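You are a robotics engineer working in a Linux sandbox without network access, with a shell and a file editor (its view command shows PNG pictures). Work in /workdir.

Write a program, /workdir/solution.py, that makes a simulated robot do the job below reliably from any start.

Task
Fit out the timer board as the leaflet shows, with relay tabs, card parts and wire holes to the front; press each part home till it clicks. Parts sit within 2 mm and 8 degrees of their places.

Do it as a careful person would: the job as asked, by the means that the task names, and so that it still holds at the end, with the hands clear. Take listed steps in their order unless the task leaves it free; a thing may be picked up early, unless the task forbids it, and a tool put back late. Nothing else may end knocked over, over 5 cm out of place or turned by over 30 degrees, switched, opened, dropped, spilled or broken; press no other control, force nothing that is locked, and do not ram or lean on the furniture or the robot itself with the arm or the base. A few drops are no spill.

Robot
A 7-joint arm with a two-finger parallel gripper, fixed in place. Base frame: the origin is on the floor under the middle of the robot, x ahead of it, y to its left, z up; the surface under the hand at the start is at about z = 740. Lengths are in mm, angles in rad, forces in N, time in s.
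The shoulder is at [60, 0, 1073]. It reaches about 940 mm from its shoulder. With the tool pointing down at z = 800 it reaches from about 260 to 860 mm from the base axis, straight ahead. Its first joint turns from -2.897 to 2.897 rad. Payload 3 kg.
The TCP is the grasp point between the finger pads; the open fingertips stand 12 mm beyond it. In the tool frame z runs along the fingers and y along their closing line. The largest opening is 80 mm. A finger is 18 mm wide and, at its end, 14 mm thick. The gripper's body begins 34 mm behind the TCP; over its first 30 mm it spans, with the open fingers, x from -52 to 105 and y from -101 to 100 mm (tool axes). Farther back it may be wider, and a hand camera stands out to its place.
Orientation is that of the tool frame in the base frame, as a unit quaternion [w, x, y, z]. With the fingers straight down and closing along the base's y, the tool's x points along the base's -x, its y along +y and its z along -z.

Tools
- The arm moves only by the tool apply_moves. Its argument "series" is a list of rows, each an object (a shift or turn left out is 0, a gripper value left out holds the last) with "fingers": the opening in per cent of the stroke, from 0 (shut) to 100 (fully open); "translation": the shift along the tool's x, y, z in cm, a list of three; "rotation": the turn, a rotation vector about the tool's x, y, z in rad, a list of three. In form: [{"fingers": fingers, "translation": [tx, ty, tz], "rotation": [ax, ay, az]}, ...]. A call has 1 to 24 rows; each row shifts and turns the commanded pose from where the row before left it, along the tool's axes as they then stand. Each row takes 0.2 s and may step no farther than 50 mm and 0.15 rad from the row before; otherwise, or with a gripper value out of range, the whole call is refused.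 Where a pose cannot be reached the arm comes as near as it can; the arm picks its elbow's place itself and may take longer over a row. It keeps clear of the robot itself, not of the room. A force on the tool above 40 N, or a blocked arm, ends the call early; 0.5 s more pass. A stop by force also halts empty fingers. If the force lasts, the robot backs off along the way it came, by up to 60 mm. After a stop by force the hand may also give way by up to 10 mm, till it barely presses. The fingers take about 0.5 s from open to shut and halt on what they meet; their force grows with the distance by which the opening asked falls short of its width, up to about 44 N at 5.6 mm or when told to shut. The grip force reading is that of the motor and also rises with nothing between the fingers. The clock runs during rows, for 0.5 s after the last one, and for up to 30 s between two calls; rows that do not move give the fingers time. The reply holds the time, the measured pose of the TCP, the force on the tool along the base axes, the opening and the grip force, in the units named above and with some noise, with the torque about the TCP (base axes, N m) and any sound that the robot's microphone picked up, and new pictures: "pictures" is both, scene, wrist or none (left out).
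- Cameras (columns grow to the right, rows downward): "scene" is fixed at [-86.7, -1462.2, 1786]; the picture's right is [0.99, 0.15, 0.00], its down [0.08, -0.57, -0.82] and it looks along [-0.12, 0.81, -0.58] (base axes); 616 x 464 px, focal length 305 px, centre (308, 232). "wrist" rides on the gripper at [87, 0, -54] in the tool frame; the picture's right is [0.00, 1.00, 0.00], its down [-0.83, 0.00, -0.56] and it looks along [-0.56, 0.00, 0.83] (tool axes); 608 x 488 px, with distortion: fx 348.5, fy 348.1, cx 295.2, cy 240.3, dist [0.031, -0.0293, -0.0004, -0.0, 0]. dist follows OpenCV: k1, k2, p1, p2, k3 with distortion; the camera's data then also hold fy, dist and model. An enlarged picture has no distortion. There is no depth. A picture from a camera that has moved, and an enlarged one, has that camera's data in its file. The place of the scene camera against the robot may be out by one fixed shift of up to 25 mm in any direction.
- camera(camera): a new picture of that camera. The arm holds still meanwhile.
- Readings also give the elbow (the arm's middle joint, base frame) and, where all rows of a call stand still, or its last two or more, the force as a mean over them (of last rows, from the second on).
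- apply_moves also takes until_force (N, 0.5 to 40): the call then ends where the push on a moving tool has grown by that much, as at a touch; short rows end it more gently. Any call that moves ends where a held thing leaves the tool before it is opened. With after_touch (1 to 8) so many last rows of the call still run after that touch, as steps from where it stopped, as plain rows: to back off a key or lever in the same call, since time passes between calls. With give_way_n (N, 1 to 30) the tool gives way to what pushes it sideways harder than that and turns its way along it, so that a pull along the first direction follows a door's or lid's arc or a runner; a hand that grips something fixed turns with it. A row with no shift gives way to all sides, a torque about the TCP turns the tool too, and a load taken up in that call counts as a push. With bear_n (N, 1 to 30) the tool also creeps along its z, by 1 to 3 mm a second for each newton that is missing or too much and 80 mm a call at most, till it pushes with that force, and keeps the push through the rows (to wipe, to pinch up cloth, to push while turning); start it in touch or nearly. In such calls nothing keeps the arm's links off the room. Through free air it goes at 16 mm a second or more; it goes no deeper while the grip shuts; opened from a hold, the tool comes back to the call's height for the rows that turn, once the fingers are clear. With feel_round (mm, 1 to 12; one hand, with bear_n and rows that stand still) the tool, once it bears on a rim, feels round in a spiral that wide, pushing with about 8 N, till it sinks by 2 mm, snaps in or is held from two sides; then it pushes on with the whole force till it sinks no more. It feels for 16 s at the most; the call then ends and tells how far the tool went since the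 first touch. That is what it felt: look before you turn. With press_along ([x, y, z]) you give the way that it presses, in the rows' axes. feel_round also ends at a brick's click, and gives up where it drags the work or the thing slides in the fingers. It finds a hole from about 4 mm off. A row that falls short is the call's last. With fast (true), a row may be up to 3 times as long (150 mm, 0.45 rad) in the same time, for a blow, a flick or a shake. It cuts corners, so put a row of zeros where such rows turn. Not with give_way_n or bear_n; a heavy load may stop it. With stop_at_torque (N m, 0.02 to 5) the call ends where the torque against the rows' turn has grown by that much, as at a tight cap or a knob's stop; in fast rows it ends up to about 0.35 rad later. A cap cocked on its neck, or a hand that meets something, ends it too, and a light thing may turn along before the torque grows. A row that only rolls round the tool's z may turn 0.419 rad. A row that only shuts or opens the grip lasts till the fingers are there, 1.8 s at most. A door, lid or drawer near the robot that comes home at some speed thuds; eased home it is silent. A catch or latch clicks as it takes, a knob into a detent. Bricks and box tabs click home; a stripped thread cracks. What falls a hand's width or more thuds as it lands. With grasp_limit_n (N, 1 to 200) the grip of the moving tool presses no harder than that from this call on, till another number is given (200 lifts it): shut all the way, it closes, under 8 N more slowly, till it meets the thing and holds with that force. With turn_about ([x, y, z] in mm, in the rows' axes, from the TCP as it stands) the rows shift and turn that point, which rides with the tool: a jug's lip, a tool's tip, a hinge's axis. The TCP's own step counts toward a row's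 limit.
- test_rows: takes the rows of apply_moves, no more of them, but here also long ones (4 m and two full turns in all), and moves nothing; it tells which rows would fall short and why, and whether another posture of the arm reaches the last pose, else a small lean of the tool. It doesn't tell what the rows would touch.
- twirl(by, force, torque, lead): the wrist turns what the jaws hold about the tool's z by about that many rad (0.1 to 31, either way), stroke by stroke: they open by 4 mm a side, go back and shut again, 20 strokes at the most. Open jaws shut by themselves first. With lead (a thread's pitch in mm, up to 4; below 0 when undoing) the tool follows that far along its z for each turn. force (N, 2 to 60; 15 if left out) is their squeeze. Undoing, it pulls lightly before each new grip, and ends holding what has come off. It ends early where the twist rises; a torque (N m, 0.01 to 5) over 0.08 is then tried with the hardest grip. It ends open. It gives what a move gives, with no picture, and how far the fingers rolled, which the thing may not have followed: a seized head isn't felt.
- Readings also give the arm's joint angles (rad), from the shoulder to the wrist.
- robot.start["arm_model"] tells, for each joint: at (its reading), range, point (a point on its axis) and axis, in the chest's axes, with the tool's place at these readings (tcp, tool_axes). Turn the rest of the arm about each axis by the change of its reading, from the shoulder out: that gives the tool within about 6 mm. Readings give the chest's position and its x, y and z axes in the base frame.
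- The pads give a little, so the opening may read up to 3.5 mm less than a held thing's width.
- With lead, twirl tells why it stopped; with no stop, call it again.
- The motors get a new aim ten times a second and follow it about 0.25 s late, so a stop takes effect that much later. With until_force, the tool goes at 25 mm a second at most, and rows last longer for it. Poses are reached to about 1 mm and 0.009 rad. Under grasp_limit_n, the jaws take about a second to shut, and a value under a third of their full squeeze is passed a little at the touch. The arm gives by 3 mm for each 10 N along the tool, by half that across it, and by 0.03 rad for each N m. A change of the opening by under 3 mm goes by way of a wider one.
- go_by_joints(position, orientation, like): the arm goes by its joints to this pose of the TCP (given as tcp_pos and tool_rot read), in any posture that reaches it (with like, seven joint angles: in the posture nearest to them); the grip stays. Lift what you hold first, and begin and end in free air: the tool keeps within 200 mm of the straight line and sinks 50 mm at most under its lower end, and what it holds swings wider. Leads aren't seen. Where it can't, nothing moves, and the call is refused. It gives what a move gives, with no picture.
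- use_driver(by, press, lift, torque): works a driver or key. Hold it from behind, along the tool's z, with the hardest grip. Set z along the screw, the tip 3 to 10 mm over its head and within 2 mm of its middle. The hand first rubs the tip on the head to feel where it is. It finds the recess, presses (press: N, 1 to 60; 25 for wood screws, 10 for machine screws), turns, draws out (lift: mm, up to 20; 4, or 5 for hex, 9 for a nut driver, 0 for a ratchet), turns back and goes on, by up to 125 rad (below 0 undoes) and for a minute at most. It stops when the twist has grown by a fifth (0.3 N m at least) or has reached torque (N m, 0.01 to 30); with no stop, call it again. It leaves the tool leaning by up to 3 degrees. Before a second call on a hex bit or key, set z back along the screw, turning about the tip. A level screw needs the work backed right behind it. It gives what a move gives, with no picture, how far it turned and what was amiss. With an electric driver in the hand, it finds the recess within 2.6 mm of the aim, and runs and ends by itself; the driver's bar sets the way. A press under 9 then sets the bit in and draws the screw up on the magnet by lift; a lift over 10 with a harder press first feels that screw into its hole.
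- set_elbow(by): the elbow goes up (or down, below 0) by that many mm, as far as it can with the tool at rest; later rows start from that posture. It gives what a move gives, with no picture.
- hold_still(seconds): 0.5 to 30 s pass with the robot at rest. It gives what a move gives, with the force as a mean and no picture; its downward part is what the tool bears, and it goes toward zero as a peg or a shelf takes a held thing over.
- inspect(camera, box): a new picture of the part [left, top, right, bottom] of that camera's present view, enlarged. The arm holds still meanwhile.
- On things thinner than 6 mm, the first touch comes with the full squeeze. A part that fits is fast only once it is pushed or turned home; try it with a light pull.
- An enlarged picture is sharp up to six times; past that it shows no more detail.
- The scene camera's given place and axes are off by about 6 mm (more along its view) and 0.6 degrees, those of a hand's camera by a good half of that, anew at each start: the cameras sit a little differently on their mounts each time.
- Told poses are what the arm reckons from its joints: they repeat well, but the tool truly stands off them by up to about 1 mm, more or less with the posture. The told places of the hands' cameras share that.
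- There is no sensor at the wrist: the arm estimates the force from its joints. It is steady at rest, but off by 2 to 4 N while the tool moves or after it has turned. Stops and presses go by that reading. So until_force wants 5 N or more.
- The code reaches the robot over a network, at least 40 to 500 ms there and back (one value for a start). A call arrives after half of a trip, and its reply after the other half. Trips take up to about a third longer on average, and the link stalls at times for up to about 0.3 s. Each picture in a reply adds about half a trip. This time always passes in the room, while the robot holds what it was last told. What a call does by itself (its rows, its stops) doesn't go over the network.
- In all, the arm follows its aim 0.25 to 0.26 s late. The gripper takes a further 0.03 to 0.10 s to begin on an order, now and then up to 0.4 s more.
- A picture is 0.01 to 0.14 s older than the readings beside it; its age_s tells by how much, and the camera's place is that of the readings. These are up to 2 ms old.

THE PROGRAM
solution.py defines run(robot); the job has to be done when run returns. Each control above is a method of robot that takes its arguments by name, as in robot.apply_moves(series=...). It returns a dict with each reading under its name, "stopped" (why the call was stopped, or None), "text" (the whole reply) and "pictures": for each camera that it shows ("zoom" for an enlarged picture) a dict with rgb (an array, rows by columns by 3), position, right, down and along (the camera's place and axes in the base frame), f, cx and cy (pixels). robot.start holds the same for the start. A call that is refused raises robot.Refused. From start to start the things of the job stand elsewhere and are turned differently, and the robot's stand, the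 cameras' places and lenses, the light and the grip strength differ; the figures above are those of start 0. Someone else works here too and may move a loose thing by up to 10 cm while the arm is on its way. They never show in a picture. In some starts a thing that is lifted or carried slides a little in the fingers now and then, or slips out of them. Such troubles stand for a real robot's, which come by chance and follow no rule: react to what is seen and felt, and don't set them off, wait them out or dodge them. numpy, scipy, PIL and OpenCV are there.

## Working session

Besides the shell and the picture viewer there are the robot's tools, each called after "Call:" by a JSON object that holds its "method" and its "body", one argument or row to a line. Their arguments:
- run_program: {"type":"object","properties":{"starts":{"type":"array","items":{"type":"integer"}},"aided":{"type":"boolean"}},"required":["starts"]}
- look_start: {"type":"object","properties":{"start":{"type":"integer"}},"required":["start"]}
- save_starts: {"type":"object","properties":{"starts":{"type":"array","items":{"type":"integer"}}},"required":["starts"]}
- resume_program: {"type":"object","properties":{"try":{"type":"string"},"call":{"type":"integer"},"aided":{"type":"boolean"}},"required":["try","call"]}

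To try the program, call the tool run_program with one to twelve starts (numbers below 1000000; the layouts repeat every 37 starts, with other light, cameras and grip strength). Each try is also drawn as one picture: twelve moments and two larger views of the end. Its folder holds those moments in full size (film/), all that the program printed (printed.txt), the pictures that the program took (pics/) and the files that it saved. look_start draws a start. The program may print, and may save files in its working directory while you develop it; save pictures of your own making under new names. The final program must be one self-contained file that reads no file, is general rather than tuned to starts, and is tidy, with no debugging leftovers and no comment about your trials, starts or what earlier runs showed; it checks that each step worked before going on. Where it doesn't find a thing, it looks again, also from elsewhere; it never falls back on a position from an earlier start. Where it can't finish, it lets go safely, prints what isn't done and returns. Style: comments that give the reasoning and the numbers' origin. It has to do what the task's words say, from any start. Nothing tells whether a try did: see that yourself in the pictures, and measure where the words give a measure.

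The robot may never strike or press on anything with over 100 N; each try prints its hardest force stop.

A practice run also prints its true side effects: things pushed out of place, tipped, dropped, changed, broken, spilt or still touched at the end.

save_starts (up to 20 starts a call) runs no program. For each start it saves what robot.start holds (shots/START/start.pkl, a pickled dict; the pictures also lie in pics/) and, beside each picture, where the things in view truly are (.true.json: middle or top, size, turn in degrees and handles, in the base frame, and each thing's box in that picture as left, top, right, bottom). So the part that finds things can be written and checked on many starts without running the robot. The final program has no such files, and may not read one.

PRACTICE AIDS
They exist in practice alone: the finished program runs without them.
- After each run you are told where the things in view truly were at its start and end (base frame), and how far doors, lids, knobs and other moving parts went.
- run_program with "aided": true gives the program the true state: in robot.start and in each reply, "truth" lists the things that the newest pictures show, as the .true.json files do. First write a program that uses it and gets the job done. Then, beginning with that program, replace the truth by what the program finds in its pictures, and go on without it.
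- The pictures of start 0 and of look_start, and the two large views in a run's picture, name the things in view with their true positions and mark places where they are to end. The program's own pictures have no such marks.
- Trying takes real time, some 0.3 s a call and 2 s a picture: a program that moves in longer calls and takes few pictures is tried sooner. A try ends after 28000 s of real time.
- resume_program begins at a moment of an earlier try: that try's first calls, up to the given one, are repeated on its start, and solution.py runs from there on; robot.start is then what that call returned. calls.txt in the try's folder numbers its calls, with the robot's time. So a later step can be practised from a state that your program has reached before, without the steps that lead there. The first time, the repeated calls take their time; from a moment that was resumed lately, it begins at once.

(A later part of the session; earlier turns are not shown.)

Call:
{"method": "run_program", "body": {
  "starts": [0,18,15,14,12,31]
}}

```text
start 0: the program ran to its end; ended at 744 s after 488 calls; force stops 0; side effects: none; picture: runs/011_start0/film.png
truly, at the start (base frame, mm): finned heat sink middle [462.0, -125.0, 753.0], turned 29.0 degrees; orange push pin middle [561.0, 267.0, 751.0], turned -4.0 degrees; orange push pin middle [689.0, 44.0, 751.0], turned 135.0 degrees; red display card middle [600.0, 185.0, 770.0], turned -90.0 degrees; purple logic card middle [651.0, 185.0, 770.0], turned -90.0 degrees; cartridge fuse middle [657.0, -282.0, 756.0], turned -90.0 degrees; cartridge fuse middle [619.0, -282.0, 756.0], turned -90.0 degrees; blue relay middle [485.0, 142.0, 761.0], turned -124.0 degrees; yellow relay middle [440.0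, -54.0, 761.0], turned -18.0 degrees; blue relay middle [487.0, 50.0, 761.0], turned -124.0 degrees; short terminal block middle [442.0, -219.0, 751.0], turned 95.0 degrees; medium terminal block middle [451.0, -266.0, 751.0], turned -112.0 degrees; long terminal block middle [658.0, -383.0, 751.0], turned 55.0 degrees; leaflet middle [830.0, -124.0, 873.0], turned -87.0 degrees
truly, at the end (base frame, mm): finned heat sink middle [649.0, -120.0, 781.0], turned 90.0 degrees; orange push pin middle [649.0, -150.0, 773.0], turned 105.0 degrees; orange push pin middle [649.0, -90.0, 773.0], turned -135.0 degrees; red display card middle [658.0, 26.0, 785.0], turned -90.0 degrees; purple logic card middle [660.0, -42.0, 785.0], turned -90.0 degrees; cartridge fuse middle [557.0, -120.0, 769.0], turned -90.0 degrees; cartridge fuse middle [593.0, -120.0, 769.0], turned -90.0 degrees; blue relay middle [607.0, -38.0, 781.0], turned -90.0 degrees; yellow relay middle [607.0, 0.0, 781.0], turned -90.0 degrees; blue relay middle [607.0, 38.0, 781.0], turned -90.0 degrees; short terminal block middle [553.0, 40.0, 772.0], turned -90.0 degrees; medium terminal block middle [553.0, 4.0, 772.0], turned -90.0 degrees; long terminal block middle [553.0, -42.0, 772.0], turned -90.0 degrees; leaflet middle [830.0, -124.0, 873.0], turned -87.0 degrees; red trackball ball middle [529.0, -406.0, 764.0], turned 0.0 degrees
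red display card: no click, -0.2 mm short
red display card: no click, -0.2 mm short
red display card: no click, -0.5 mm short
red display card: it doesn't click home
purple logic card: no click, -0.6 mm short
purple logic card: no click, -0.3 mm short
purple logic card: no click, -0.6 mm short
purple logic card: it doesn't click home
All parts are fitted.

start 18: the program ran to its end; ended at 1436 s after 853 calls; force stops 0; side effects: none; picture: runs/011_start18/film.png
truly, at the start (base frame, mm): finned heat sink middle [591.0, 128.0, 753.0], turned 34.0 degrees; orange push pin middle [447.0, 440.0, 751.0], turned 46.0 degrees; orange push pin middle [404.0, 468.0, 756.0], turned -120.0 degrees; red display card middle [435.0, 484.0, 770.0], turned -45.0 degrees; purple logic card middle [471.0, 521.0, 770.0], turned -45.0 degrees; cartridge fuse middle [805.0, 194.0, 756.0], turned -45.0 degrees; cartridge fuse middle [779.0, 168.0, 756.0], turned -45.0 degrees; blue relay middle [409.0, 289.0, 761.0], turned -67.0 degrees; yellow relay middle [512.0, 185.0, 761.0], turned 161.0 degrees; blue relay middle [482.0, 253.0, 761.0], turned -75.0 degrees; short terminal block middle [836.0, 88.0, 751.0], turned 52.0 degrees; long terminal block middle [682.0, 163.0, 751.0], turned -89.0 degrees
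truly, at the end (base frame, mm): finned heat sink middle [685.0, 304.0, 781.0], turned -45.0 degrees; orange push pin middle [664.0, 325.0, 773.0], turned 164.0 degrees; red display card middle [589.0, 413.0, 785.0], turned -45.0 degrees; purple logic card middle [638.0, 366.0, 785.0], turned -45.0 degrees; cartridge fuse middle [620.0, 238.0, 769.0], turned -45.0 degrees; cartridge fuse middle [646.0, 263.0, 769.0], turned 135.0 degrees; blue relay middle [597.0, 332.0, 781.0], turned -45.0 degrees; yellow relay middle [571.0, 358.0, 781.0], turned -45.0 degrees; blue relay middle [544.0, 385.0, 781.0], turned -45.0 degrees; short terminal block middle [504.0, 349.0, 772.0], turned -45.0 degrees; medium terminal block middle [530.0, 323.0, 772.0], turned -45.0 degrees; long terminal block middle [562.0, 291.0, 772.0], turned -45.0 degrees; leaflet middle [728.0, 521.0, 873.0], turned -48.0 degrees; red trackball ball middle [797.0, 23.0, 764.0], turned 27.0 degrees; small white dish middle [797.0, 23.0, 750.0], turned 27.0 degrees
push pin: it met something as it was set down
push pin: it met something as it was set down
push pin: it met something as it was set down
push pin: it met something as it was set down
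push pin: it met something as it was set down
push pin: it met something as it was set down
push pin: it met something as it was set down
push pin: it met something as it was set down
push pin: it met something as it was set down
push pin: it met something as it was set down
push pin: it met something as it was set down
push pin: it met something as it was set down
push pin: it met something as it was set down
push pin: it met something as it was set down
push pin: it met something as it was set down
push pin: it met something as it was set down
push pin: it met something as it was set down
push pin: it met something as it was set down
push pin: it met something as it was set down
push pin: it met something as it was set down
push pin: it met something as it was set down
push pin: it met something as it was set down
push pin: it met something as it was set down
push pin: it met something as it was set down
push pin: it met something as it was set down
push pin: it met something as it was set down
push pin: it met something as it was set down
push pin: it met something as it was set down
GAVE UP the push pin couldn't be found, taken or pressed home
blue relay: no click, 2.5 mm short
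All parts are fitted.

start 15: the program ran to its end; ended at 1902 s after 1203 calls; force stops 0; side effects: none; picture: runs/011_start15/film.png
truly, at the start (base frame, mm): finned heat sink middle [608.0, 217.0, 753.0], turned -168.0 degrees; orange push pin middle [592.0, 560.0, 751.0], turned 8.0 degrees; orange push pin middle [595.0, 397.0, 760.0], turned 61.0 degrees; red display card middle [435.0, 555.0, 770.0], turned -45.0 degrees; purple logic card middle [471.0, 591.0, 770.0], turned -45.0 degrees; cartridge fuse middle [805.0, 265.0, 756.0], turned -45.0 degrees; cartridge fuse middle [779.0, 238.0, 756.0], turned -45.0 degrees; blue relay middle [340.0, 440.0, 761.0], turned -131.0 degrees; yellow relay middle [467.0, 317.0, 761.0], turned -50.0 degrees; blue relay middle [424.0, 390.0, 761.0], turned 47.0 degrees; short terminal block middle [845.0, 238.0, 756.0], turned 142.0 degrees; medium terminal block middle [740.0, 267.0, 756.0], turned 84.0 degrees; long terminal block middle [508.0, 263.0, 751.0], turned -2.0 degrees
truly, at the end (base frame, mm): finned heat sink middle [685.0, 374.0, 781.0], turned -45.0 degrees; orange push pin middle [664.0, 395.0, 773.0], turned -91.0 degrees; orange push pin middle [604.0, 405.0, 760.0], turned 59.0 degrees; red display card middle [589.0, 484.0, 785.0], turned -45.0 degrees; purple logic card middle [638.0, 437.0, 785.0], turned -45.0 degrees; cartridge fuse middle [620.0, 309.0, 769.0], turned -45.0 degrees; cartridge fuse middle [646.0, 334.0, 769.0], turned 135.0 degrees; blue relay middle [440.0, 452.0, 751.0], turned -16.0 degrees; yellow relay middle [571.0, 429.0, 781.0], turned -45.0 degrees; blue relay middle [544.0, 456.0, 781.0], turned -45.0 degrees; short terminal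 block middle [504.0, 419.0, 772.0], turned -45.0 degrees; medium terminal block middle [530.0, 394.0, 772.0], turned -45.0 degrees; long terminal block middle [562.0, 361.0, 772.0], turned -45.0 degrees; leaflet middle [766.0, 577.0, 873.0], turned -45.0 degrees; red trackball ball middle [830.0, 114.0, 764.0], turned 46.0 degrees
push pin: it is stuck
push pin: the fingers didn't close on it squarely
push pin: the fingers didn't close on it squarely
push pin: it is stuck
push pin: it is stuck
GAVE UP the push pin couldn't be found, taken or pressed home
blue relay: no click, 11.6 mm short
blue relay: no click, 11.6 mm short
blue relay: no click, 11.8 mm short
blue relay: it doesn't click home
blue relay: no click, 11.2 mm short
blue relay: no click, 11.2 mm short
blue relay: no click, 11.7 mm short
blue relay: it doesn't click home
blue relay: no click, 11.9 mm short
blue relay: no click, 11.5 mm short
blue relay: no click, 11.4 mm short
blue relay: it doesn't click home
blue relay: no click, 11.5 mm short
blue relay: no click, 11.7 mm short
blue relay: no click, 11.1 mm short
blue relay: it doesn't click home
blue relay: no click, 11.5 mm short
blue relay: no click, 12.1 mm short
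blue relay: no click, 11.5 mm short
blue relay: it doesn't click home
blue relay: no click, 10.7 mm short
blue relay: no click, 11.5 mm short
blue relay: no click, 11.9 mm short
blue relay: it doesn't click home
blue relay: no click, 11.5 mm short
blue relay: no click, 11.8 mm short
blue relay: no click, 11.7 mm short
blue relay: it doesn't click home
blue relay: no click, 11.1 mm short
blue relay: no click, 11.8 mm short
blue relay: no click, 11.3 mm short
blue relay: it doesn't click home
blue relay: no click, 11.7 mm short
blue relay: no click, 11.2 mm short
blue relay: no click, 13.2 mm short
blue relay: it doesn't click home
blue relay: no click, 12.1 mm short
blue relay: no click, 11.7 mm short
blue relay: no click, 11.8 mm short
blue relay: it doesn't click home
blue relay: no click, 11.6 mm short
blue relay: no click, 11.6 mm short
blue relay: no click, 11.3 mm short
blue relay: it doesn't click home
blue relay: no click, 11.4 mm short
blue relay: no click, 11.5 mm short
blue relay: no click, 11.3 mm short
blue relay: it doesn't click home
blue relay: the arm stopped on its way (stopped in row 18: the held thing left the tool; the commanded pose is now the measured one)
GAVE UP the blue relay couldn't be found, taken or pressed home
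All parts are fitted.

start 14: the program ran to its end; ended at 783 s after 424 calls; force stops 0; side effects: none; picture: runs/011_start14/film.png
truly, at the start (base frame, mm): finned heat sink middle [511.0, 158.0, 753.0], turned 159.0 degrees; orange push pin middle [512.0, 508.0, 751.0], turned -10.0 degrees; orange push pin middle [491.0, 596.0, 751.0], turned 0.0 degrees; red display card middle [364.0, 484.0, 770.0], turned -45.0 degrees; purple logic card middle [400.0, 521.0, 770.0], turned -45.0 degrees; cartridge fuse middle [735.0, 194.0, 756.0], turned -45.0 degrees; cartridge fuse middle [708.0, 168.0, 756.0], turned -45.0 degrees; blue relay middle [315.0, 345.0, 761.0], turned -50.0 degrees; yellow relay middle [412.0, 220.0, 761.0], turned 95.0 degrees; blue relay middle [430.0, 295.0, 761.0], turned -54.0 degrees; short terminal block middle [351.0, 285.0, 751.0], turned -26.0 degrees; medium terminal block middle [673.0, 238.0, 746.0], turned 27.0 degrees; long terminal block middle [687.0, 324.0, 751.0], turned 14.0 degrees; leaflet middle [716.0, 486.0, 873.0], turned -44.0 degrees
truly, at the end (base frame, mm): finned heat sink middle [614.0, 303.0, 781.0], turned -45.0 degrees; orange push pin middle [593.0, 324.0, 773.0], turned -90.0 degrees; orange push pin middle [636.0, 282.0, 773.0], turned -180.0 degrees; red display card middle [518.0, 413.0, 785.0], turned -45.0 degrees; purple logic card middle [567.0, 366.0, 785.0], turned -45.0 degrees; cartridge fuse middle [550.0, 238.0, 769.0], turned 135.0 degrees; cartridge fuse middle [575.0, 263.0, 769.0], turned 135.0 degrees; blue relay middle [527.0, 332.0, 781.0], turned -45.0 degrees; yellow relay middle [500.0, 359.0, 781.0], turned -45.0 degrees; blue relay middle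 [473.0, 385.0, 781.0], turned -45.0 degrees; short terminal block middle [433.0, 349.0, 772.0], turned -45.0 degrees; medium terminal block middle [459.0, 323.0, 772.0], turned -45.0 degrees; long terminal block middle [491.0, 291.0, 772.0], turned -45.0 degrees; leaflet middle [716.0, 486.0, 873.0], turned -44.0 degrees; red trackball ball middle [722.0, 13.0, 764.0], turned 60.0 degrees; small white dish middle [722.0, 13.0, 750.0], turned 60.0 degrees
All parts are fitted.

start 12: the program ran to its end; ended at 877 s after 463 calls; force stops 0; side effects: none; picture: runs/011_start12/film.png
truly, at the start (base frame, mm): finned heat sink middle [542.0, 139.0, 753.0], turned 143.0 degrees; orange push pin middle [279.0, 535.0, 751.0], turned -141.0 degrees; orange push pin middle [402.0, 203.0, 751.0], turned -65.0 degrees; red display card middle [400.0, 449.0, 770.0], turned -45.0 degrees; purple logic card middle [436.0, 485.0, 770.0], turned -45.0 degrees; cartridge fuse middle [770.0, 159.0, 756.0], turned -45.0 degrees; cartridge fuse middle [743.0, 132.0, 756.0], turned -45.0 degrees; blue relay middle [383.0, 300.0, 761.0], turned -141.0 degrees; yellow relay middle [481.0, 244.0, 761.0], turned 31.0 degrees; blue relay middle [474.0, 185.0, 761.0], turned -97.0 degrees; medium terminal block middle [653.0, 371.0, 751.0], turned 114.0 degrees; long terminal block middle [706.0, 309.0, 751.0], turned -95.0 degrees
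truly, at the end (base frame, mm): finned heat sink middle [650.0, 268.0, 781.0], turned -45.0 degrees; orange push pin middle [671.0, 247.0, 773.0], turned 106.0 degrees; orange push pin middle [629.0, 289.0, 773.0], turned -61.0 degrees; red display card middle [553.0, 378.0, 785.0], turned -45.0 degrees; purple logic card middle [603.0, 330.0, 785.0], turned -45.0 degrees; cartridge fuse middle [585.0, 203.0, 769.0], turned -45.0 degrees; cartridge fuse middle [611.0, 228.0, 769.0], turned 135.0 degrees; blue relay middle [508.0, 350.0, 781.0], turned -45.0 degrees; yellow relay middle [535.0, 323.0, 781.0], turned -45.0 degrees; blue relay middle [562.0, 296.0, 781.0], turned -45.0 degrees; short terminal block middle [469.0, 313.0, 772.0], turned -45.0 degrees; medium terminal block middle [494.0, 288.0, 772.0], turned -45.0 degrees; long terminal block middle [527.0, 255.0, 772.0], turned -45.0 degrees; leaflet middle [729.0, 469.0, 873.0], turned -44.0 degrees; red trackball ball middle [796.0, 18.0, 764.0], turned 35.0 degrees
purple logic card: no click, -0.2 mm short
purple logic card: no click, -0.4 mm short
purple logic card: no click, -0.2 mm short
purple logic card: it doesn't click home
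All parts are fitted.

start 31: the program ran to its end; ended at 577 s after 365 calls; force stops 0; side effects: none; picture: runs/011_start31/film.png
truly, at the start (base frame, mm): finned heat sink middle [474.0, 280.0, 753.0], turned 113.0 degrees; orange push pin middle [301.0, 687.0, 751.0], turned -136.0 degrees; orange push pin middle [369.0, 729.0, 751.0], turned -83.0 degrees; red display card middle [329.0, 591.0, 770.0], turned -45.0 degrees; purple logic card middle [365.0, 627.0, 770.0], turned -45.0 degrees; cartridge fuse middle [699.0, 301.0, 756.0], turned -45.0 degrees; cartridge fuse middle [672.0, 274.0, 756.0], turned -45.0 degrees; blue relay middle [242.0, 468.0, 761.0], turned 11.0 degrees; yellow relay middle [346.0, 454.0, 761.0], turned 44.0 degrees; blue relay middle [381.0, 346.0, 761.0], turned -35.0 degrees; short terminal block middle [767.0, 410.0, 751.0], turned 81.0 degrees; medium terminal block middle [608.0, 327.0, 751.0], turned -103.0 degrees; long terminal block middle [494.0, 196.0, 751.0], turned -55.0 degrees
truly, at the end (base frame, mm): finned heat sink middle [579.0, 410.0, 781.0], turned 135.0 degrees; orange push pin middle [600.0, 388.0, 773.0], turned -149.0 degrees; orange push pin middle [558.0, 431.0, 773.0], turned -169.0 degrees; red display card middle [483.0, 519.0, 785.0], turned -45.0 degrees; purple logic card middle [532.0, 472.0, 785.0], turned -45.0 degrees; cartridge fuse middle [514.0, 345.0, 769.0], turned -45.0 degrees; cartridge fuse middle [539.0, 370.0, 769.0], turned 135.0 degrees; blue relay middle [491.0, 438.0, 781.0], turned -45.0 degrees; yellow relay middle [465.0, 465.0, 781.0], turned -45.0 degrees; blue relay middle [438.0, 491.0, 781.0], turned -45.0 degrees; short terminal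 block middle [398.0, 455.0, 772.0], turned -45.0 degrees; medium terminal block middle [424.0, 429.0, 772.0], turned -45.0 degrees; long terminal block middle [456.0, 397.0, 772.0], turned -45.0 degrees; leaflet middle [622.0, 631.0, 873.0], turned -47.0 degrees; small white dish middle [688.0, 125.0, 750.0], turned 31.0 degrees
All parts are fitted.
```

```bash
cd /workdir; for s in 0 18 15 14 12 31; do cp runs/011_start$s/scene.pkl scenes/$s.pkl; done; cut -c1-210 runs/011_start0/trace.txt
```

```text
[13] examine red [0.67] red display card [-235.    -3.1    5.7] yaw 180 tilt 4
[17] examine orange [0.92] push pin [-317.5  -46.1    0.9] yaw 41 tilt 0
[21] examine orange [0.82] push pin [-94.6  82.4   0.6] yaw -30 tilt 1
[25] examine yellow [0.83] yellow relay [   3.8 -167.5   -0.3] yaw 72 tilt 0
[31] examine blue [0.58, 0.65] blue relay [ -99.4 -120.     0.8] yaw -35 tilt 1
[35] examine blue [0.72] blue relay [-191.6 -122.1    1. ] yaw -34 tilt 1
[43] examine purple [0.59, 0.6, 0.66] purple logic card [-235.4   47.     5.4] yaw -180 tilt 3
[47] examine lime [0.69] long terminal block [333.6  51.8   0.3] yaw 145 tilt 1
[52] examine lime [0.72] medium terminal block [ 216.4 -155.8    0.3] yaw -23 tilt 0
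[59] examine lime [0.58, 0.64] short terminal block [ 169.2 -164.3    0.4] yaw -175 tilt 2
[68] examine red [0.1, 0.19, 0.32] NOTHING at [356.6 -77.7  22. ]
[72] examine fuse [0.97] fuse [232.5  11.6  11.6] yaw 180 tilt 0
[77] examine fuse [0.96] fuse [232.7  49.8  11.5] yaw -180 tilt 0
[84] examine heat sink [0.87] heat sink [  75.2 -145.2    0.1] yaw 118 tilt 0
[84] bearings [606.8 -49.5 740.4] leaflet [ 80.  128.9   0. ] yaw 3 tilt 0 parts 13 missing [] cpu 30
[84] MOVE heat sink own 0.0 final w 36 [ 0.  0. 20.] pick h 118 lean 0 put h -180 lean 0 cpu 3
[97]   picked share 0.64 [-0.   0.4  0.3] gap 35.6 q [-0.6  0.3  0.2  2.6 -0.3  0.2 -0.6]
[99]   in hand [0.68, 0.68, 0.68, 0.66] [-0.1  0.2 -0.3] [-0.5  0.2 -0.1]
[108]   HOME board 0.70 [-0.2  0.   0.5] F [0.4, 0.1, 0.4] 
[108] MOVE push pin own 0.6 final w 13 [ 2.5  0.  26.5] pick h 90 lean 1 put h -180 lean 0 cpu 2
[118]   picked share 0.82 [-0.1 -0.2 -0. ] gap 11.5 q [-0.1  0.7  0.2  1.9 -0.2  0.6  0.2]
[120]   in hand [0.92, 0.89, 0.89, 0.92] [ 0.2  0.3 -0.3] [-0.   0.5 -0. ]
[129]   HOME board 0.83 [-0.4 -0.3  0.6] F [1.6, -1.5, 1.5] snap
[129] MOVE push pin own 0.4 final w 13 [ 0.   0.  26.5] pick h 71 lean 0 put h -180 lean 0 cpu 0
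[142]   picked share 0.83 [ 0.1  0.3 -0.2] gap 11.5 q [ 0.3  0.6  0.2  2.1 -0.2  0.5  1. ]
[144]   in hand [0.81, 0.65, 0.81, 0.66] [ 0.2  0.  -0. ] [ 0.6 -0.3 -0. ]
[151]   HOME board 0.61 [-0.3  0.7  0.2] F [-0.5, -1.8, 2.2] snap
[151] MOVE red display card own 0.0 final w 1.6 [ 0.  0. 48.] pick h 180 lean 4 put h 0 lean 0 cpu 0
[164]   picked share 0.61 [-0.2 -0.4 -0.1] gap 0.9 q [-0.1  0.5  0.4  2.2 -0.5  0.5 -0.9]
[167]   in hand [0.62, 0.62, 0.61, 0.63] [-0.2  0.3 -0.1] [ 0.2 -1.   0.1]
[175] !! red display card: no click, -0.2 mm short
[178]   in hand [0.66, 0.66, 0.64, 0.63] [ 0.1 -0.1  0. ] [0.  0.  0.1]
[186] !! red display card: no click, -0.2 mm short
[189]   in hand [0.65, 0.65, 0.64, 0.64] [-0.2  0.   0. ] [ 0.   0.  -0.1]
[194] !! red display card: no click, -0.5 mm short
[195] !! red display card: it doesn't click home
[198]   in hand [0.66, 0.66, 0.64, 0.58] [ 0.1 -0.  -0. ] [-0.   0.1  0. ]
[209] examine red [0.66] red display card [-235.3   -5.2    1.9] yaw 0 tilt 1
[209] MOVE red display card own 0.0 final w 1.6 [ 0.  0. 48.] pick h -180 lean 1 put h -180 lean 0 cpu 0
[222]   picked share 0.51 [-0.1  1.5  0. ] gap 1.6 q [ 0.   0.5  0.3  2.1 -0.3  0.6 -1.1]
[224]   in hand [0.58, 0.59, 0.58, 0.55] [-0.4  0.4 -0.6] [0.5 1.2 0. ]
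[231]   HOME board 0.88 [-0.4 -0.3  0.7] F [-0.7, 2.9, 2.7] snap
[231] MOVE purple logic card own 0.0 final w 1.6 [ 0.  0. 48.] pick h -180 lean 3 put h 0 lean 0 cpu 0
[240]   picked share 0.61 [-0.2 -0.5 -0. ] gap 0.9 q [ 0.1  0.6  0.2  2.  -0.3  0.5 -1.1]
[243]   in hand [0.63, 0.63, 0.61, 0.55] [-0.   0.3 -0.1] [ 0.2 -0.5  0.1]
[251] !! purple logic card: no click, -0.6 mm short
[254]   in hand [0.62, 0.62, 0.58, 0.59] [-0.1  0.   0.1] [ 0.  -0.1 -0. ]
[262] !! purple logic card: no click, -0.3 mm short
[265]   in hand [0.63, 0.63, 0.63, 0.6] [ 0.1 -0.  -0.1] [-0.  0.  0.]
[272] !! purple logic card: no click, -0.6 mm short
[273] !! purple logic card: it doesn't click home
[276]   in hand [0.59, 0.59, 0.52, 0.56] [ 0.  -0.1  0. ] [ 0.1 -0.2  0. ]
[287] examine purple [0.67] purple logic card [-234.6   -3.5    2.1] yaw 0 tilt 1
[287] MOVE purple logic card own 0.0 final w 1.6 [ 0.  0. 48.] pick h -180 lean 1 put h -180 lean 0 cpu 0
[299]   picked share 0.58 [0.  1.5 0. ] gap 0.9 q [ 0.1  0.5  0.2  2.1 -0.2  0.5 -1.1]
[301]   in hand [0.57, 0.56, 0.52, 0.5] [-0.2  0.4 -0.6] [0.4 0.8 0.1]
[310]   HOME board 0.84 [-0.4 -0.3  0.4] F [-2.9, 2.5, 1.8] snap
[310] MOVE fuse own 0.0 final w 9.8 [ 0.   0.  11.2] pick h -0 lean 0 put h 0 lean 0 cpu 0
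[323]   picked share 0.88 [0.8 0.7 0.1] gap 9.0 q [-0.1  0.7 -0.4  1.9  0.5  0.6  0.8]
[325]   in hand [0.86, 0.86, 0.78, 0.65] [ 0.6  0.2 -0.6] [-0.   0.3  0.1]
[331]   HOME board 0.64 [0.1 0.2 0.3] F [-0.5, 1.2, 0.7] snap
[331] MOVE fuse own 0.8 final w 9.8 [-3.1  0.  -5.2] pick h 0 lean 30 put h 0 lean 30 cpu 3
[338]   picked share 0.98 [0.4 0.5 0.1] gap 9.0 q [-0.3  0.9 -0.3  1.4  0.7  1.2  0.6]
[340]   in hand [0.92, 0.85, 0.92, 0.76] [ 0.2  0.3 -0.5] [ 0. -0. -0.]
[348]   HOME board 0.69 [ 0.1 -0.3  0.5] F [-0.1, 0.1, 1.0] snap
[348] MOVE blue relay own 0.0 final w 28 [ 0.  0. 35.] pick h 145 lean 1 put h -180 lean 0 cpu 0
[357]   picked share 0.95 [-0.2 -0.1 -0.1] gap 27.3 q [ 0.1  0.3 -0.   2.6 -0.   0.2 -0.8]
[359]   in hand [0.82, 0.82, 0.79, 0.62] [-0.   0.4  0.1] [-0.5 -0.3  0.1]
[368]   HOME board 0.60 [-0.1 -0.   0.5] F [0.0, -1.5, 1.2] snap
[368] MOVE yellow relay own 0.0 final w 28 [ 0.  0. 35.] pick h -108 lean 0 put h -180 lean 0 cpu 0
[381]   picked share 0.89 [ 0.1 -0.7  0.6] gap 27.3 q [-0.4  0.2  0.2  2.8 -0.2  0.2 -2.8]
[383]   in hand [0.8, 0.8, 0.62, 0.75] [ 0.3  0.3 -0.7] [-0.2 -0.5  0.2]
[392]   HOME board 0.69 [-0.2 -0.1  0.3] F [-1.2, 0.0, 1.5] snap
[392] MOVE blue relay own 0.0 final w 28 [ 0.  0. 35.] pick h 146 lean 1 put h -180 lean 0 cpu 0
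[405]   picked share 0.95 [ 0.1  0.2 -0.3] gap 27.3 q [ 0.3  0.3  0.   2.6 -0.1  0.3 -0.6]
[407]   in hand [0.85, 0.85, 0.81, 0.59] [ 0.2  0.3 -0.1] [-0.4 -0.3 -0.2]
[416]   HOME board 0.77 [-0.2 -0.1  0.2] F [-1.4, 0.0, 0.1] snap
[416] MOVE short terminal block own 0.1 final w 13 [ 0.   0.  23.5] pick h -175 lean 2 put h 0 lean 0 cpu 0
[428]   picked share 0.73 [-0.1 -0.3 -0.1] gap 12.1 q [-0.6  0.3  0.   2.6  0.   0.2 -2.2]
[431]   in hand [0.38, 0.38, 0.34, 0.28] [-0.2  0.3 -0.4] [-0.4 -0.2  0.2]
[440]   HOME board 0.72 [-0.   0.   0.2] F [-0.1, -0.6, 2.0] snap
[440] MOVE medium terminal block own 0.1 final w 13 [ 0.   0.  23.5] pick h -23 lean 0 put h 0 lean 0 cpu 0
[453]   picked share 0.79 [-0.1 -0.2 -0.1] gap 12.1 q [-0.   0.5 -0.5  2.4  0.6  0.4  0.9]
[455]   in hand [0.53, 0.53, 0.43, 0.45] [0.1 0.3 1.3] [-0.1 -0.1  0. ]
[464]   HOME board 0.79 [ 0.1 -0.1  0. ] F [-0.4, 0.4, 1.8] snap
[464] MOVE long terminal block own 0.1 final w 13 [ 0.   0.  23.5] pick h 145 lean 1 put h 0 lean 0 cpu 0
[475]   picked share 0.76 [-0.7 -0.1  0.1] gap 12.1 q [-0.6  0.9 -0.   1.5  0.   0.7 -1.5]
[478]   in hand [0.63, 0.63, 0.39, 0.49] [ 0.   0.3 -0.1] [-0.3 -0.1  0.1]
[487]   HOME board 0.78 [0.  0.2 0.1] F [0.6, -1.5, 1.0] snap
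[488] !! All parts are fitted.
[488] cpu 59 MB 155
```

View /workdir/runs/011_start0/film.png

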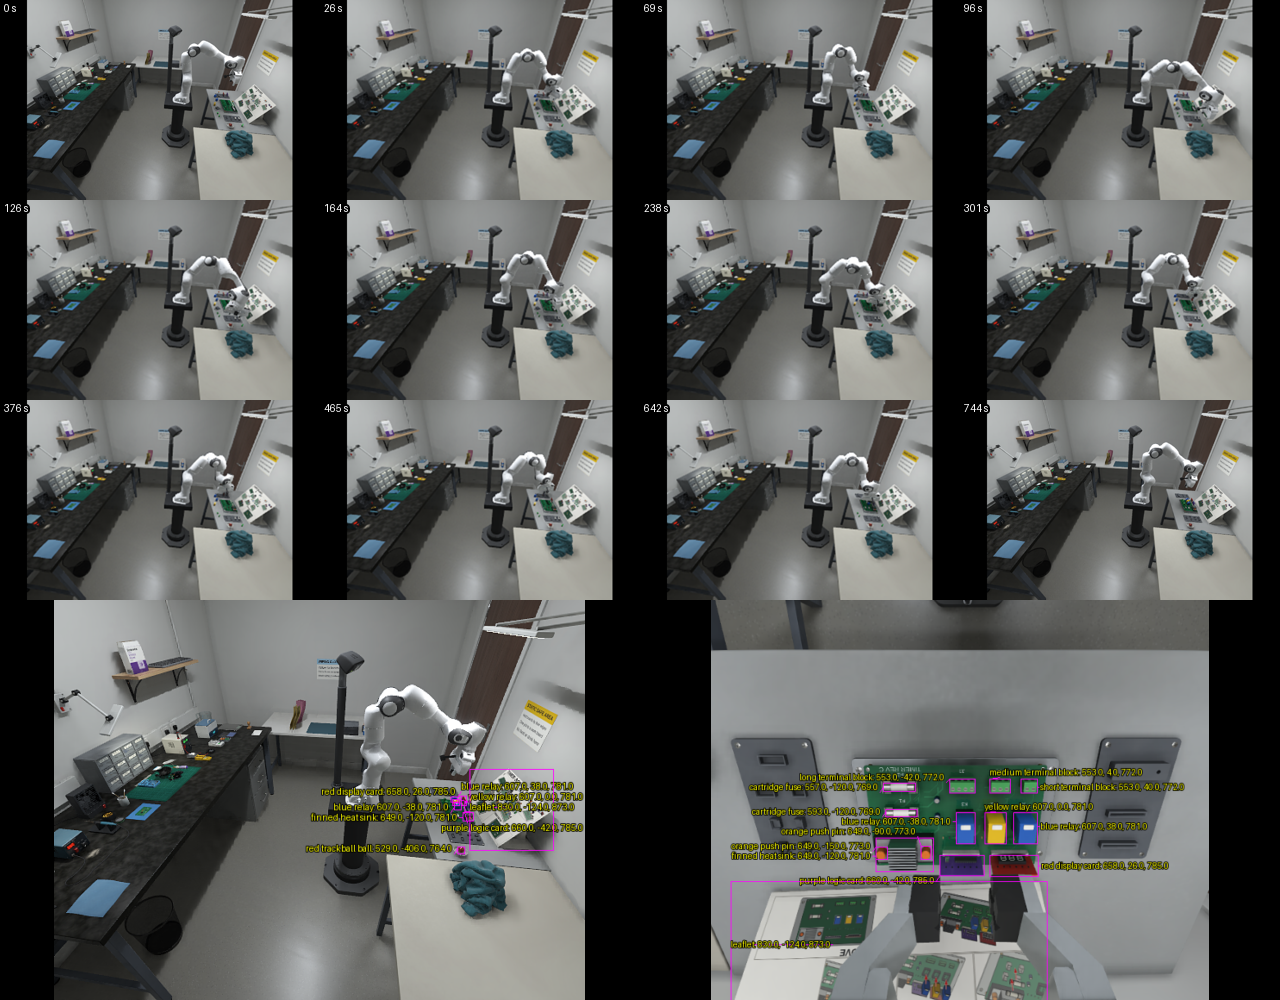

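```bash
cd /workdir && for s in 18 15; do echo == $s; grep -v "in hand\|picked\|HOME\|no click" runs/011_start$s/trace.txt | cut -c1-170 | awk '!seen[substr($0,index($0," "),45)]++' | head -48; done
```

```text
== 18
[13] examine red [0.7] red display card [-235.1   -3.1    5.4] yaw -0 tilt 4
[17] examine orange [0.95] push pin [-184.   -29.7   11.6] yaw 1 tilt 90
[21] examine orange [0.98] push pin [-244.9  -40.9    5.3] yaw -104 tilt 1
[25] examine blue [0.87] blue relay [ -38.  -137.8   -0.2] yaw -30 tilt 0
[29] examine blue [0.72] blue relay [-115.3 -163.9    0. ] yaw -22 tilt 0
[33] examine purple [0.63] purple logic card [-235.1   46.8    4.9] yaw 0 tilt 3
[37] examine yellow [0.86] yellow relay [  31.6 -164.8    0.3] yaw -154 tilt 0
[41] examine lime [0.78] long terminal block [166.9 -59.1   0.6] yaw -44 tilt 1
[45] examine lime [0.77] medium terminal block [ 208.1 -150.7    0.6] yaw -129 tilt 1
[57] examine red [0.16, 0.1, 0.14] NOTHING at [348.  -76.8  22. ]
[61] examine lime [0.85] short terminal block [329.3  -3.6   0. ] yaw 96 tilt 1
[65] examine fuse [0.97] fuse [232.   12.1  11.2] yaw 180 tilt 0
[69] examine fuse [1.0] fuse [232.1  50.   10.6] yaw -180 tilt 0
[74] examine heat sink [0.87] heat sink [ 127.4 -148.3   -0.8] yaw 79 tilt 0
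[74] bearings [606.7 323.3 740.4] leaflet [-59.1 131.6   0. ] yaw -3 tilt 0 parts 13 missing [] cpu 24
[74] MOVE heat sink own 0.0 final w 36 [ 0.  0. 20.] pick h 79 lean 0 put h 0 lean 0 cpu 2
[95] MOVE push pin own 1.4 to [-361.5 -150.     6.5] yaw 117 tilt 90 w 13 [ 9.5  0.  10.3] pick h 1 lean 10 put h -180 lean 10 cpu 6
[121] examine orange [0.96] push pin [-362.  -149.9    7. ] yaw 180 tilt 90
[121] MOVE push pin own 0.4 final w 13 [ 0.   0.  26.5] pick h 76 lean 1 put h 0 lean 0 cpu 0
[142] MOVE push pin own 1.1 to [-257.   -72.5   11. ] yaw 180 tilt 0 w 13 [ 9.8  0.  24. ] pick h 180 lean 30 put h -180 lean 60 cpu 5
[164] !! push pin: it met something as it was set down
[180] examine orange [0.95] push pin [-367.  -151.9    6.8] yaw 2 tilt 90
[212] examine orange [0.88] push pin [-364.5 -150.8    6.3] yaw 1 tilt 90
[244] examine orange [0.96] push pin [-363.5 -151.1    7.3] yaw 0 tilt 90
[277] examine orange [0.97] push pin [-363.6 -150.8    7.1] yaw 0 tilt 89
[308] examine orange [0.96] push pin [-364.3 -150.5    7. ] yaw 1 tilt 90
[344] examine orange [0.97] push pin [-364.9 -150.4    7. ] yaw -180 tilt 89
[374] examine orange [0.96] push pin [-365.  -149.7    7.4] yaw 2 tilt 90
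[406] examine orange [0.87] push pin [-365.6 -149.6    7.6] yaw 180 tilt 89
[442] examine orange [0.96] push pin [-365.7 -150.3    7.7] yaw 180 tilt 90
[476] examine orange [0.96] push pin [-366.5 -150.6    7.1] yaw 1 tilt 89
[511] examine orange [0.96] push pin [-366.1 -148.9    6.8] yaw 0 tilt 90
[549] examine orange [0.95] push pin [-363.7 -150.     6.9] yaw 3 tilt 90
[587] examine orange [0.95] push pin [-363.1 -147.3    7.5] yaw 180 tilt 90
[626] examine orange [0.95] push pin [-366.4 -148.7    6.6] yaw 3 tilt 89
[626] !! GAVE UP the push pin couldn't be found, taken or pressed home
[626] MOVE red display card own 0.0 final w 1.6 [ 0.  0. 48.] pick h 180 lean 4 put h -180 lean 0 cpu 0
[646] MOVE purple logic card own 0.0 final w 1.6 [ 0.  0. 48.] pick h -180 lean 3 put h -180 lean 0 cpu 0
[667] MOVE fuse own 0.0 final w 9.8 [ 0.   0.  11.2] pick h 180 lean 0 put h 0 lean 0 cpu 0
[713] MOVE blue relay own 0.0 final w 28 [ 0.  0. 35.] pick h 150 lean 0 put h -180 lean 0 cpu 0
[737] MOVE yellow relay own 0.0 final w 28 [ 0.  0. 35.] pick h -154 lean 0 put h 0 lean 0 cpu 0
[792] MOVE short terminal block own 0.1 final w 13 [ 0.   0.  23.5] pick h 96 lean 1 put h 0 lean 0 cpu 0
[812] MOVE medium terminal block own 0.1 final w 13 [ 0.   0.  23.5] pick h -129 lean 1 put h 0 lean 0 cpu 0
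[832] MOVE long terminal block own 0.1 final w 13 [ 0.   0.  23.5] pick h 136 lean 1 put h -180 lean 0 cpu 0
[853] !! All parts are fitted.
[853] cpu 137 MB 157
== 15
[13] examine red [0.68] red display card [-235.4   -2.7    5.3] yaw -0 tilt 4
[17] examine orange [0.94] push pin [-9.1 -6.5  8.4] yaw 176 tilt 3
[21] examine orange [0.86] push pin [-127.1  107.1    0.7] yaw -6 tilt 0
[25] examine yellow [0.65] yellow relay [ -43.3 -152.7    0.4] yaw -5 tilt 0
[29] examine blue [0.68] blue relay [-125.8 -131.7    0.7] yaw 92 tilt 0
[35] examine blue [0.67] blue relay [-220.2 -155.4    0.4] yaw -86 tilt 0
[39] examine purple [0.74] purple logic card [-234.8   47.4    2.3] yaw 0 tilt 4
[44] examine lime [0.76] long terminal block [  23.7 -161.9    0.4] yaw 43 tilt 0
[48] examine lime [0.81] medium terminal block [184.9   4.7   5.7] yaw 129 tilt 0
[52] examine lime [0.77] short terminal block [279.1  59.1   5.2] yaw -173 tilt 1
[60] examine red [0.27, 0.36, 0.2] NOTHING at [357.2 -39.1  22. ]
[64] examine fuse [0.96] fuse [232.2  12.2  10.9] yaw 180 tilt 0
[69] examine fuse [0.99] fuse [232.4  50.4  11.1] yaw 180 tilt 0
[73] examine heat sink [0.88] heat sink [ 126.5 -124.    -0.2] yaw 57 tilt 0
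[73] bearings [606.1 393.3 740.8] leaflet [-15.8 148.4   0. ] yaw 0 tilt 0 parts 13 missing [] cpu 25
[73] MOVE heat sink own 0.0 final w 36 [ 0.  0. 20.] pick h 57 lean 0 put h -180 lean 0 cpu 3
[94] MOVE push pin own 2.7 to [-257.   -72.5   11. ] yaw 15 tilt 0 w 13 [ 0.   0.  32.5] pick h 131 lean 3 put h 15 lean 0 cpu 5
[104] !! push pin: it is stuck
[105] MOVE push pin own 0.4 final w 13 [ 0.   0.  26.5] pick h 99 lean 0 put h 0 lean 0 cpu 0
[132] examine orange [0.92] push pin [-8.  -8.3  9. ] yaw 126 tilt 9
[132] examine orange [] NOTHING at [74.2 44.6 22. ]
[140] examine red [0.15, 0.12, 0.24] NOTHING at [357.2 -39.1  22. ]
[154] examine orange [] NOTHING at [-9.  -6.9 20.4]
[154] !! push pin: the fingers didn't close on it squarely
[161] examine orange [0.77] push pin [-9.6 -3.6  9.3] yaw 115 tilt 4
[171] examine red [0.31, 0.13, 0.1] NOTHING at [356.2 -40.6  22. ]
[185] examine orange [] NOTHING at [-9.1 -4.9 20.7]
[192] examine orange [0.89] push pin [-6.5 -5.5  8.9] yaw 149 tilt 9
[196] examine lime [] NOTHING at [-42.7  57.7  22. ]
[207] examine red [0.1, 0.24, 0.35] NOTHING at [357.4 -39.6  22. ]
[228] examine orange [0.86] push pin [-12.1  -5.3   9.6] yaw 21 tilt 9
[239] examine red [0.12, 0.05, 0.24] NOTHING at [358.4 -40.5  22. ]
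[252] NO MOVE
[252] !! GAVE UP the push pin couldn't be found, taken or pressed home
[252] MOVE red display card own 0.0 final w 1.6 [ 0.  0. 48.] pick h 180 lean 4 put h -180 lean 0 cpu 0
[274] MOVE purple logic card own 0.0 final w 1.6 [ 0.  0. 48.] pick h -180 lean 4 put h -180 lean 0 cpu 0
[298] MOVE fuse own 0.0 final w 9.8 [ 0.   0.  11.2] pick h 180 lean 0 put h 0 lean 0 cpu 0
[341] MOVE blue relay own 0.0 final w 28 [ 0.  0. 35.] pick h 92 lean 0 put h 0 lean 0 cpu 0
[363] MOVE yellow relay own 0.0 final w 28 [ 0.  0. 35.] pick h -5 lean 0 put h 0 lean 0 cpu 0
[425] !! blue relay: it doesn't click home
[438] examine blue [0.85] blue relay [-349.9 -149.4   -0.2] yaw 90 tilt 1
[491] examine blue [0.83] blue relay [-350.3 -149.2    0.5] yaw 91 tilt 1
[540] examine blue [0.94] blue relay [-350.5 -149.5    0. ] yaw 90 tilt 0
[596] examine blue [0.82] blue relay [-351.  -149.8    0.5] yaw 90 tilt 0
[652] examine blue [0.94] blue relay [-350.4 -149.9    0.5] yaw 90 tilt 0
[704] examine blue [0.94] blue relay [-350.2 -150.2   -0.4] yaw 90 tilt 0
[754] examine blue [0.87] blue relay [-350.3 -149.4    0.1] yaw 90 tilt 1
[805] examine blue [0.86] blue relay [-350.4 -149.9   -0.4] yaw 91 tilt 1
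```

```bash
cd /workdir && for s in 14 12 31; do echo == $s; grep -v "in hand\|picked\|HOME\|own 0.[01] final" runs/011_start$s/trace.txt | cut -c1-170; done
```

```text
== 14
[13] examine red [0.72] red display card [-234.9   -2.7    5.2] yaw -0 tilt 4
[17] examine orange [0.94] push pin [-147.2  113.6    0.3] yaw -115 tilt 0
[21] examine orange [0.94] push pin [-224.4  161.3    0.4] yaw -34 tilt 1
[25] examine yellow [0.82] yellow relay [ -14.2 -159.9   -0.3] yaw 140 tilt 0
[29] examine lime [0.69] short terminal block [-104.1 -157.3    0.4] yaw 19 tilt 1
[33] examine blue [0.62] blue relay [-54.5 -95.    0.4] yaw -10 tilt 0
[37] examine blue [0.8] blue relay [-171.1 -140.7    0.7] yaw -5 tilt 1
[41] examine purple [0.73] purple logic card [-234.8   47.3    2.7] yaw 0 tilt 3
[45] examine lime [0.69] medium terminal block [146.1  40.7   6.5] yaw 73 tilt 90
[49] examine lime [0.71] long terminal block [106.2 108.5   0.6] yaw 59 tilt 0
[59] examine red [0.31, 0.22, 0.19] NOTHING at [351.9 -88.3  22. ]
[65] examine fuse [0.99] fuse [231.9  12.   11.2] yaw -180 tilt 0
[71] examine fuse [0.95] fuse [232.3  50.4  11.5] yaw -180 tilt 1
[76] examine heat sink [0.91] heat sink [  99.7 -133.8    0.3] yaw -156 tilt 0
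[76] bearings [534.5 322.8 739.7] leaflet [ 13.6 148.1   0. ] yaw 1 tilt 0 parts 13 missing [] cpu 25
[97] MOVE push pin own 0.4 final w 13 [ 0.   0.  26.5] pick h 80 lean 0 put h 0 lean 0 cpu 0
[120] MOVE push pin own 0.8 final w 13 [ 3.1  0.  27.3] pick h 176 lean 29 put h 0 lean 30 cpu 6
[328] MOVE medium terminal block own 0.4 to [-361.7 -140.     6.5] yaw 90 tilt 90 w 22.86 [ 0.   9.5 15.5] pick h 163 lean 1 put h -180 lean 0 cpu 9
[350] examine lime [0.73] medium terminal block [-362.5 -139.7    6.7] yaw 89 tilt 89
[350] MOVE medium terminal block own 1.3 to [-350.  -140.    -0.4] yaw 90 tilt 0 w 22.86 [ 0.  11.3 20.3] pick h 180 lean 34 put h -180 lean 55 cpu 5
[376] examine lime [0.82] medium terminal block [-349.9 -140.5    0.5] yaw 90 tilt 1
[424] !! All parts are fitted.
[424] cpu 63 MB 176
== 12
[13] examine red [0.68] red display card [-235.3   -3.3    5.8] yaw -0 tilt 4
[17] examine orange [0.94] push pin [ -58.9 -179.3    0.7] yaw 72 tilt 0
[21] examine orange [0.96] push pin [-380.6  -32.5    0.6] yaw -7 tilt 1
[25] examine yellow [0.82] yellow relay [-32.9 -94.4  -0.3] yaw 76 tilt 0
[29] examine lime [0.74] medium terminal block [ -0.4 116.4   0.7] yaw 160 tilt 1
[33] examine blue [0.7] blue relay [-141.1 -124.1    0.7] yaw -96 tilt 1
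[37] examine purple [0.64] purple logic card [-235.1   47.     5.5] yaw 180 tilt 3
[41] examine lime [0.73] long terminal block [ 80.6 110.9   0.1] yaw -50 tilt 0
[45] examine lime [0.76] short terminal block [ 166.6 -121.4    0.9] yaw 157 tilt 1
[49] examine blue [0.65] blue relay [   4.  -141.4   -0.1] yaw -52 tilt 0
[58] examine red [0.42, 0.3, 0.07] NOTHING at [350.7 -31.2  22. ]
[62] examine fuse [0.96] fuse [231.8  12.3  11.5] yaw 180 tilt 0
[66] examine fuse [0.98] fuse [231.8  50.1  11.8] yaw -180 tilt 0
[70] examine heat sink [0.91] heat sink [  84.3 -125.2   -0.1] yaw -172 tilt 0
[70] bearings [570.3 287.8 740.4] leaflet [-15.6 145.8   0. ] yaw 1 tilt 0 parts 13 missing [] cpu 25
[70] MOVE medium terminal block own 0.1 to [-350.  -120.    -0.4] yaw 0 tilt 0 w 22.86 [ 0.   2.1 23.2] pick h 69 lean 15 put h -90 lean 15 cpu 7
[94] examine lime [0.81] medium terminal block [-351.5 -120.9    0.1] yaw -0 tilt 1
[94] MOVE long terminal block own 2.7 to [-350.    30.    -0.4] yaw 0 tilt 0 w 13 [ 0.1  0.  30.4] pick h -50 lean 20 put h 0 lean 20 cpu 5
[116] examine lime [0.82] long terminal block [-350.7   30.3   -0. ] yaw 0 tilt 0
[141] MOVE push pin own 0.4 final w 13 [ 0.   0.  26.5] pick h -3 lean 0 put h 0 lean 0 cpu 1
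[161] MOVE push pin own 0.4 final w 13 [ 0.   0.  26.5] pick h -67 lean 1 put h -180 lean 0 cpu 0
[229] !! purple logic card: no click, -0.2 mm short
[241] !! purple logic card: no click, -0.4 mm short
[252] !! purple logic card: no click, -0.2 mm short
[253] !! purple logic card: it doesn't click home
[267] examine purple [0.67] purple logic card [-234.9   -3.1    2.3] yaw 0 tilt 4
[463] !! All parts are fitted.
[463] cpu 58 MB 168
== 31
[13] examine red [0.72] red display card [-235.    -2.7    5. ] yaw -0 tilt 4
[17] examine orange [0.94] push pin [-322.7   41.5    0.5] yaw -167 tilt 0
[21] examine orange [0.95] push pin [-304.5  119.7    0.2] yaw -5 tilt 0
[25] examine yellow [0.89] yellow relay [-126.4  -90.6   -0.1] yaw 90 tilt 0
[29] examine blue [0.69] blue relay [ -25.1 -142.3    1.1] yaw 9 tilt 1
[33] examine blue [0.64] blue relay [-210.1 -155.5    0.3] yaw 56 tilt 1
[45] examine purple [0.58, 0.59, 0.55] purple logic card [-235.3   47.6    5.3] yaw 0 tilt 3
[49] examine lime [0.78] long terminal block [ 161.2 -169.    -0.1] yaw -10 tilt 0
[53] examine lime [0.77] medium terminal block [148.3   3.8   0.4] yaw -58 tilt 0
[61] examine red [0.3, 0.21, 0.25] NOTHING at [349.  -82.5  22. ]
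[65] examine lime [0.77] short terminal block [202.6 175.4   0.4] yaw 127 tilt 1
[69] examine fuse [0.97] fuse [232.   11.9  11.3] yaw 180 tilt 0
[73] examine fuse [0.99] fuse [231.8  50.1  10.8] yaw 180 tilt 0
[77] examine heat sink [0.89] heat sink [  87.  -124.1   -0.2] yaw 158 tilt 0
[77] bearings [500.7 429.5 740.1] leaflet [-60.1 134.4   0. ] yaw -2 tilt 0 parts 13 missing [] cpu 29
[97] MOVE push pin own 0.4 final w 13 [ 0.   0.  26.5] pick h 85 lean 0 put h 0 lean 0 cpu 0
[119] MOVE push pin own 0.4 final w 13 [ 0.   0.  26.5] pick h -167 lean 0 put h -180 lean 0 cpu 0
[296] MOVE short terminal block own 1.1 final w 13 [-4.9  0.  25. ] pick h -53 lean 56 put h -180 lean 55 cpu 6
[365] !! All parts are fitted.
[365] cpu 54 MB 160
```

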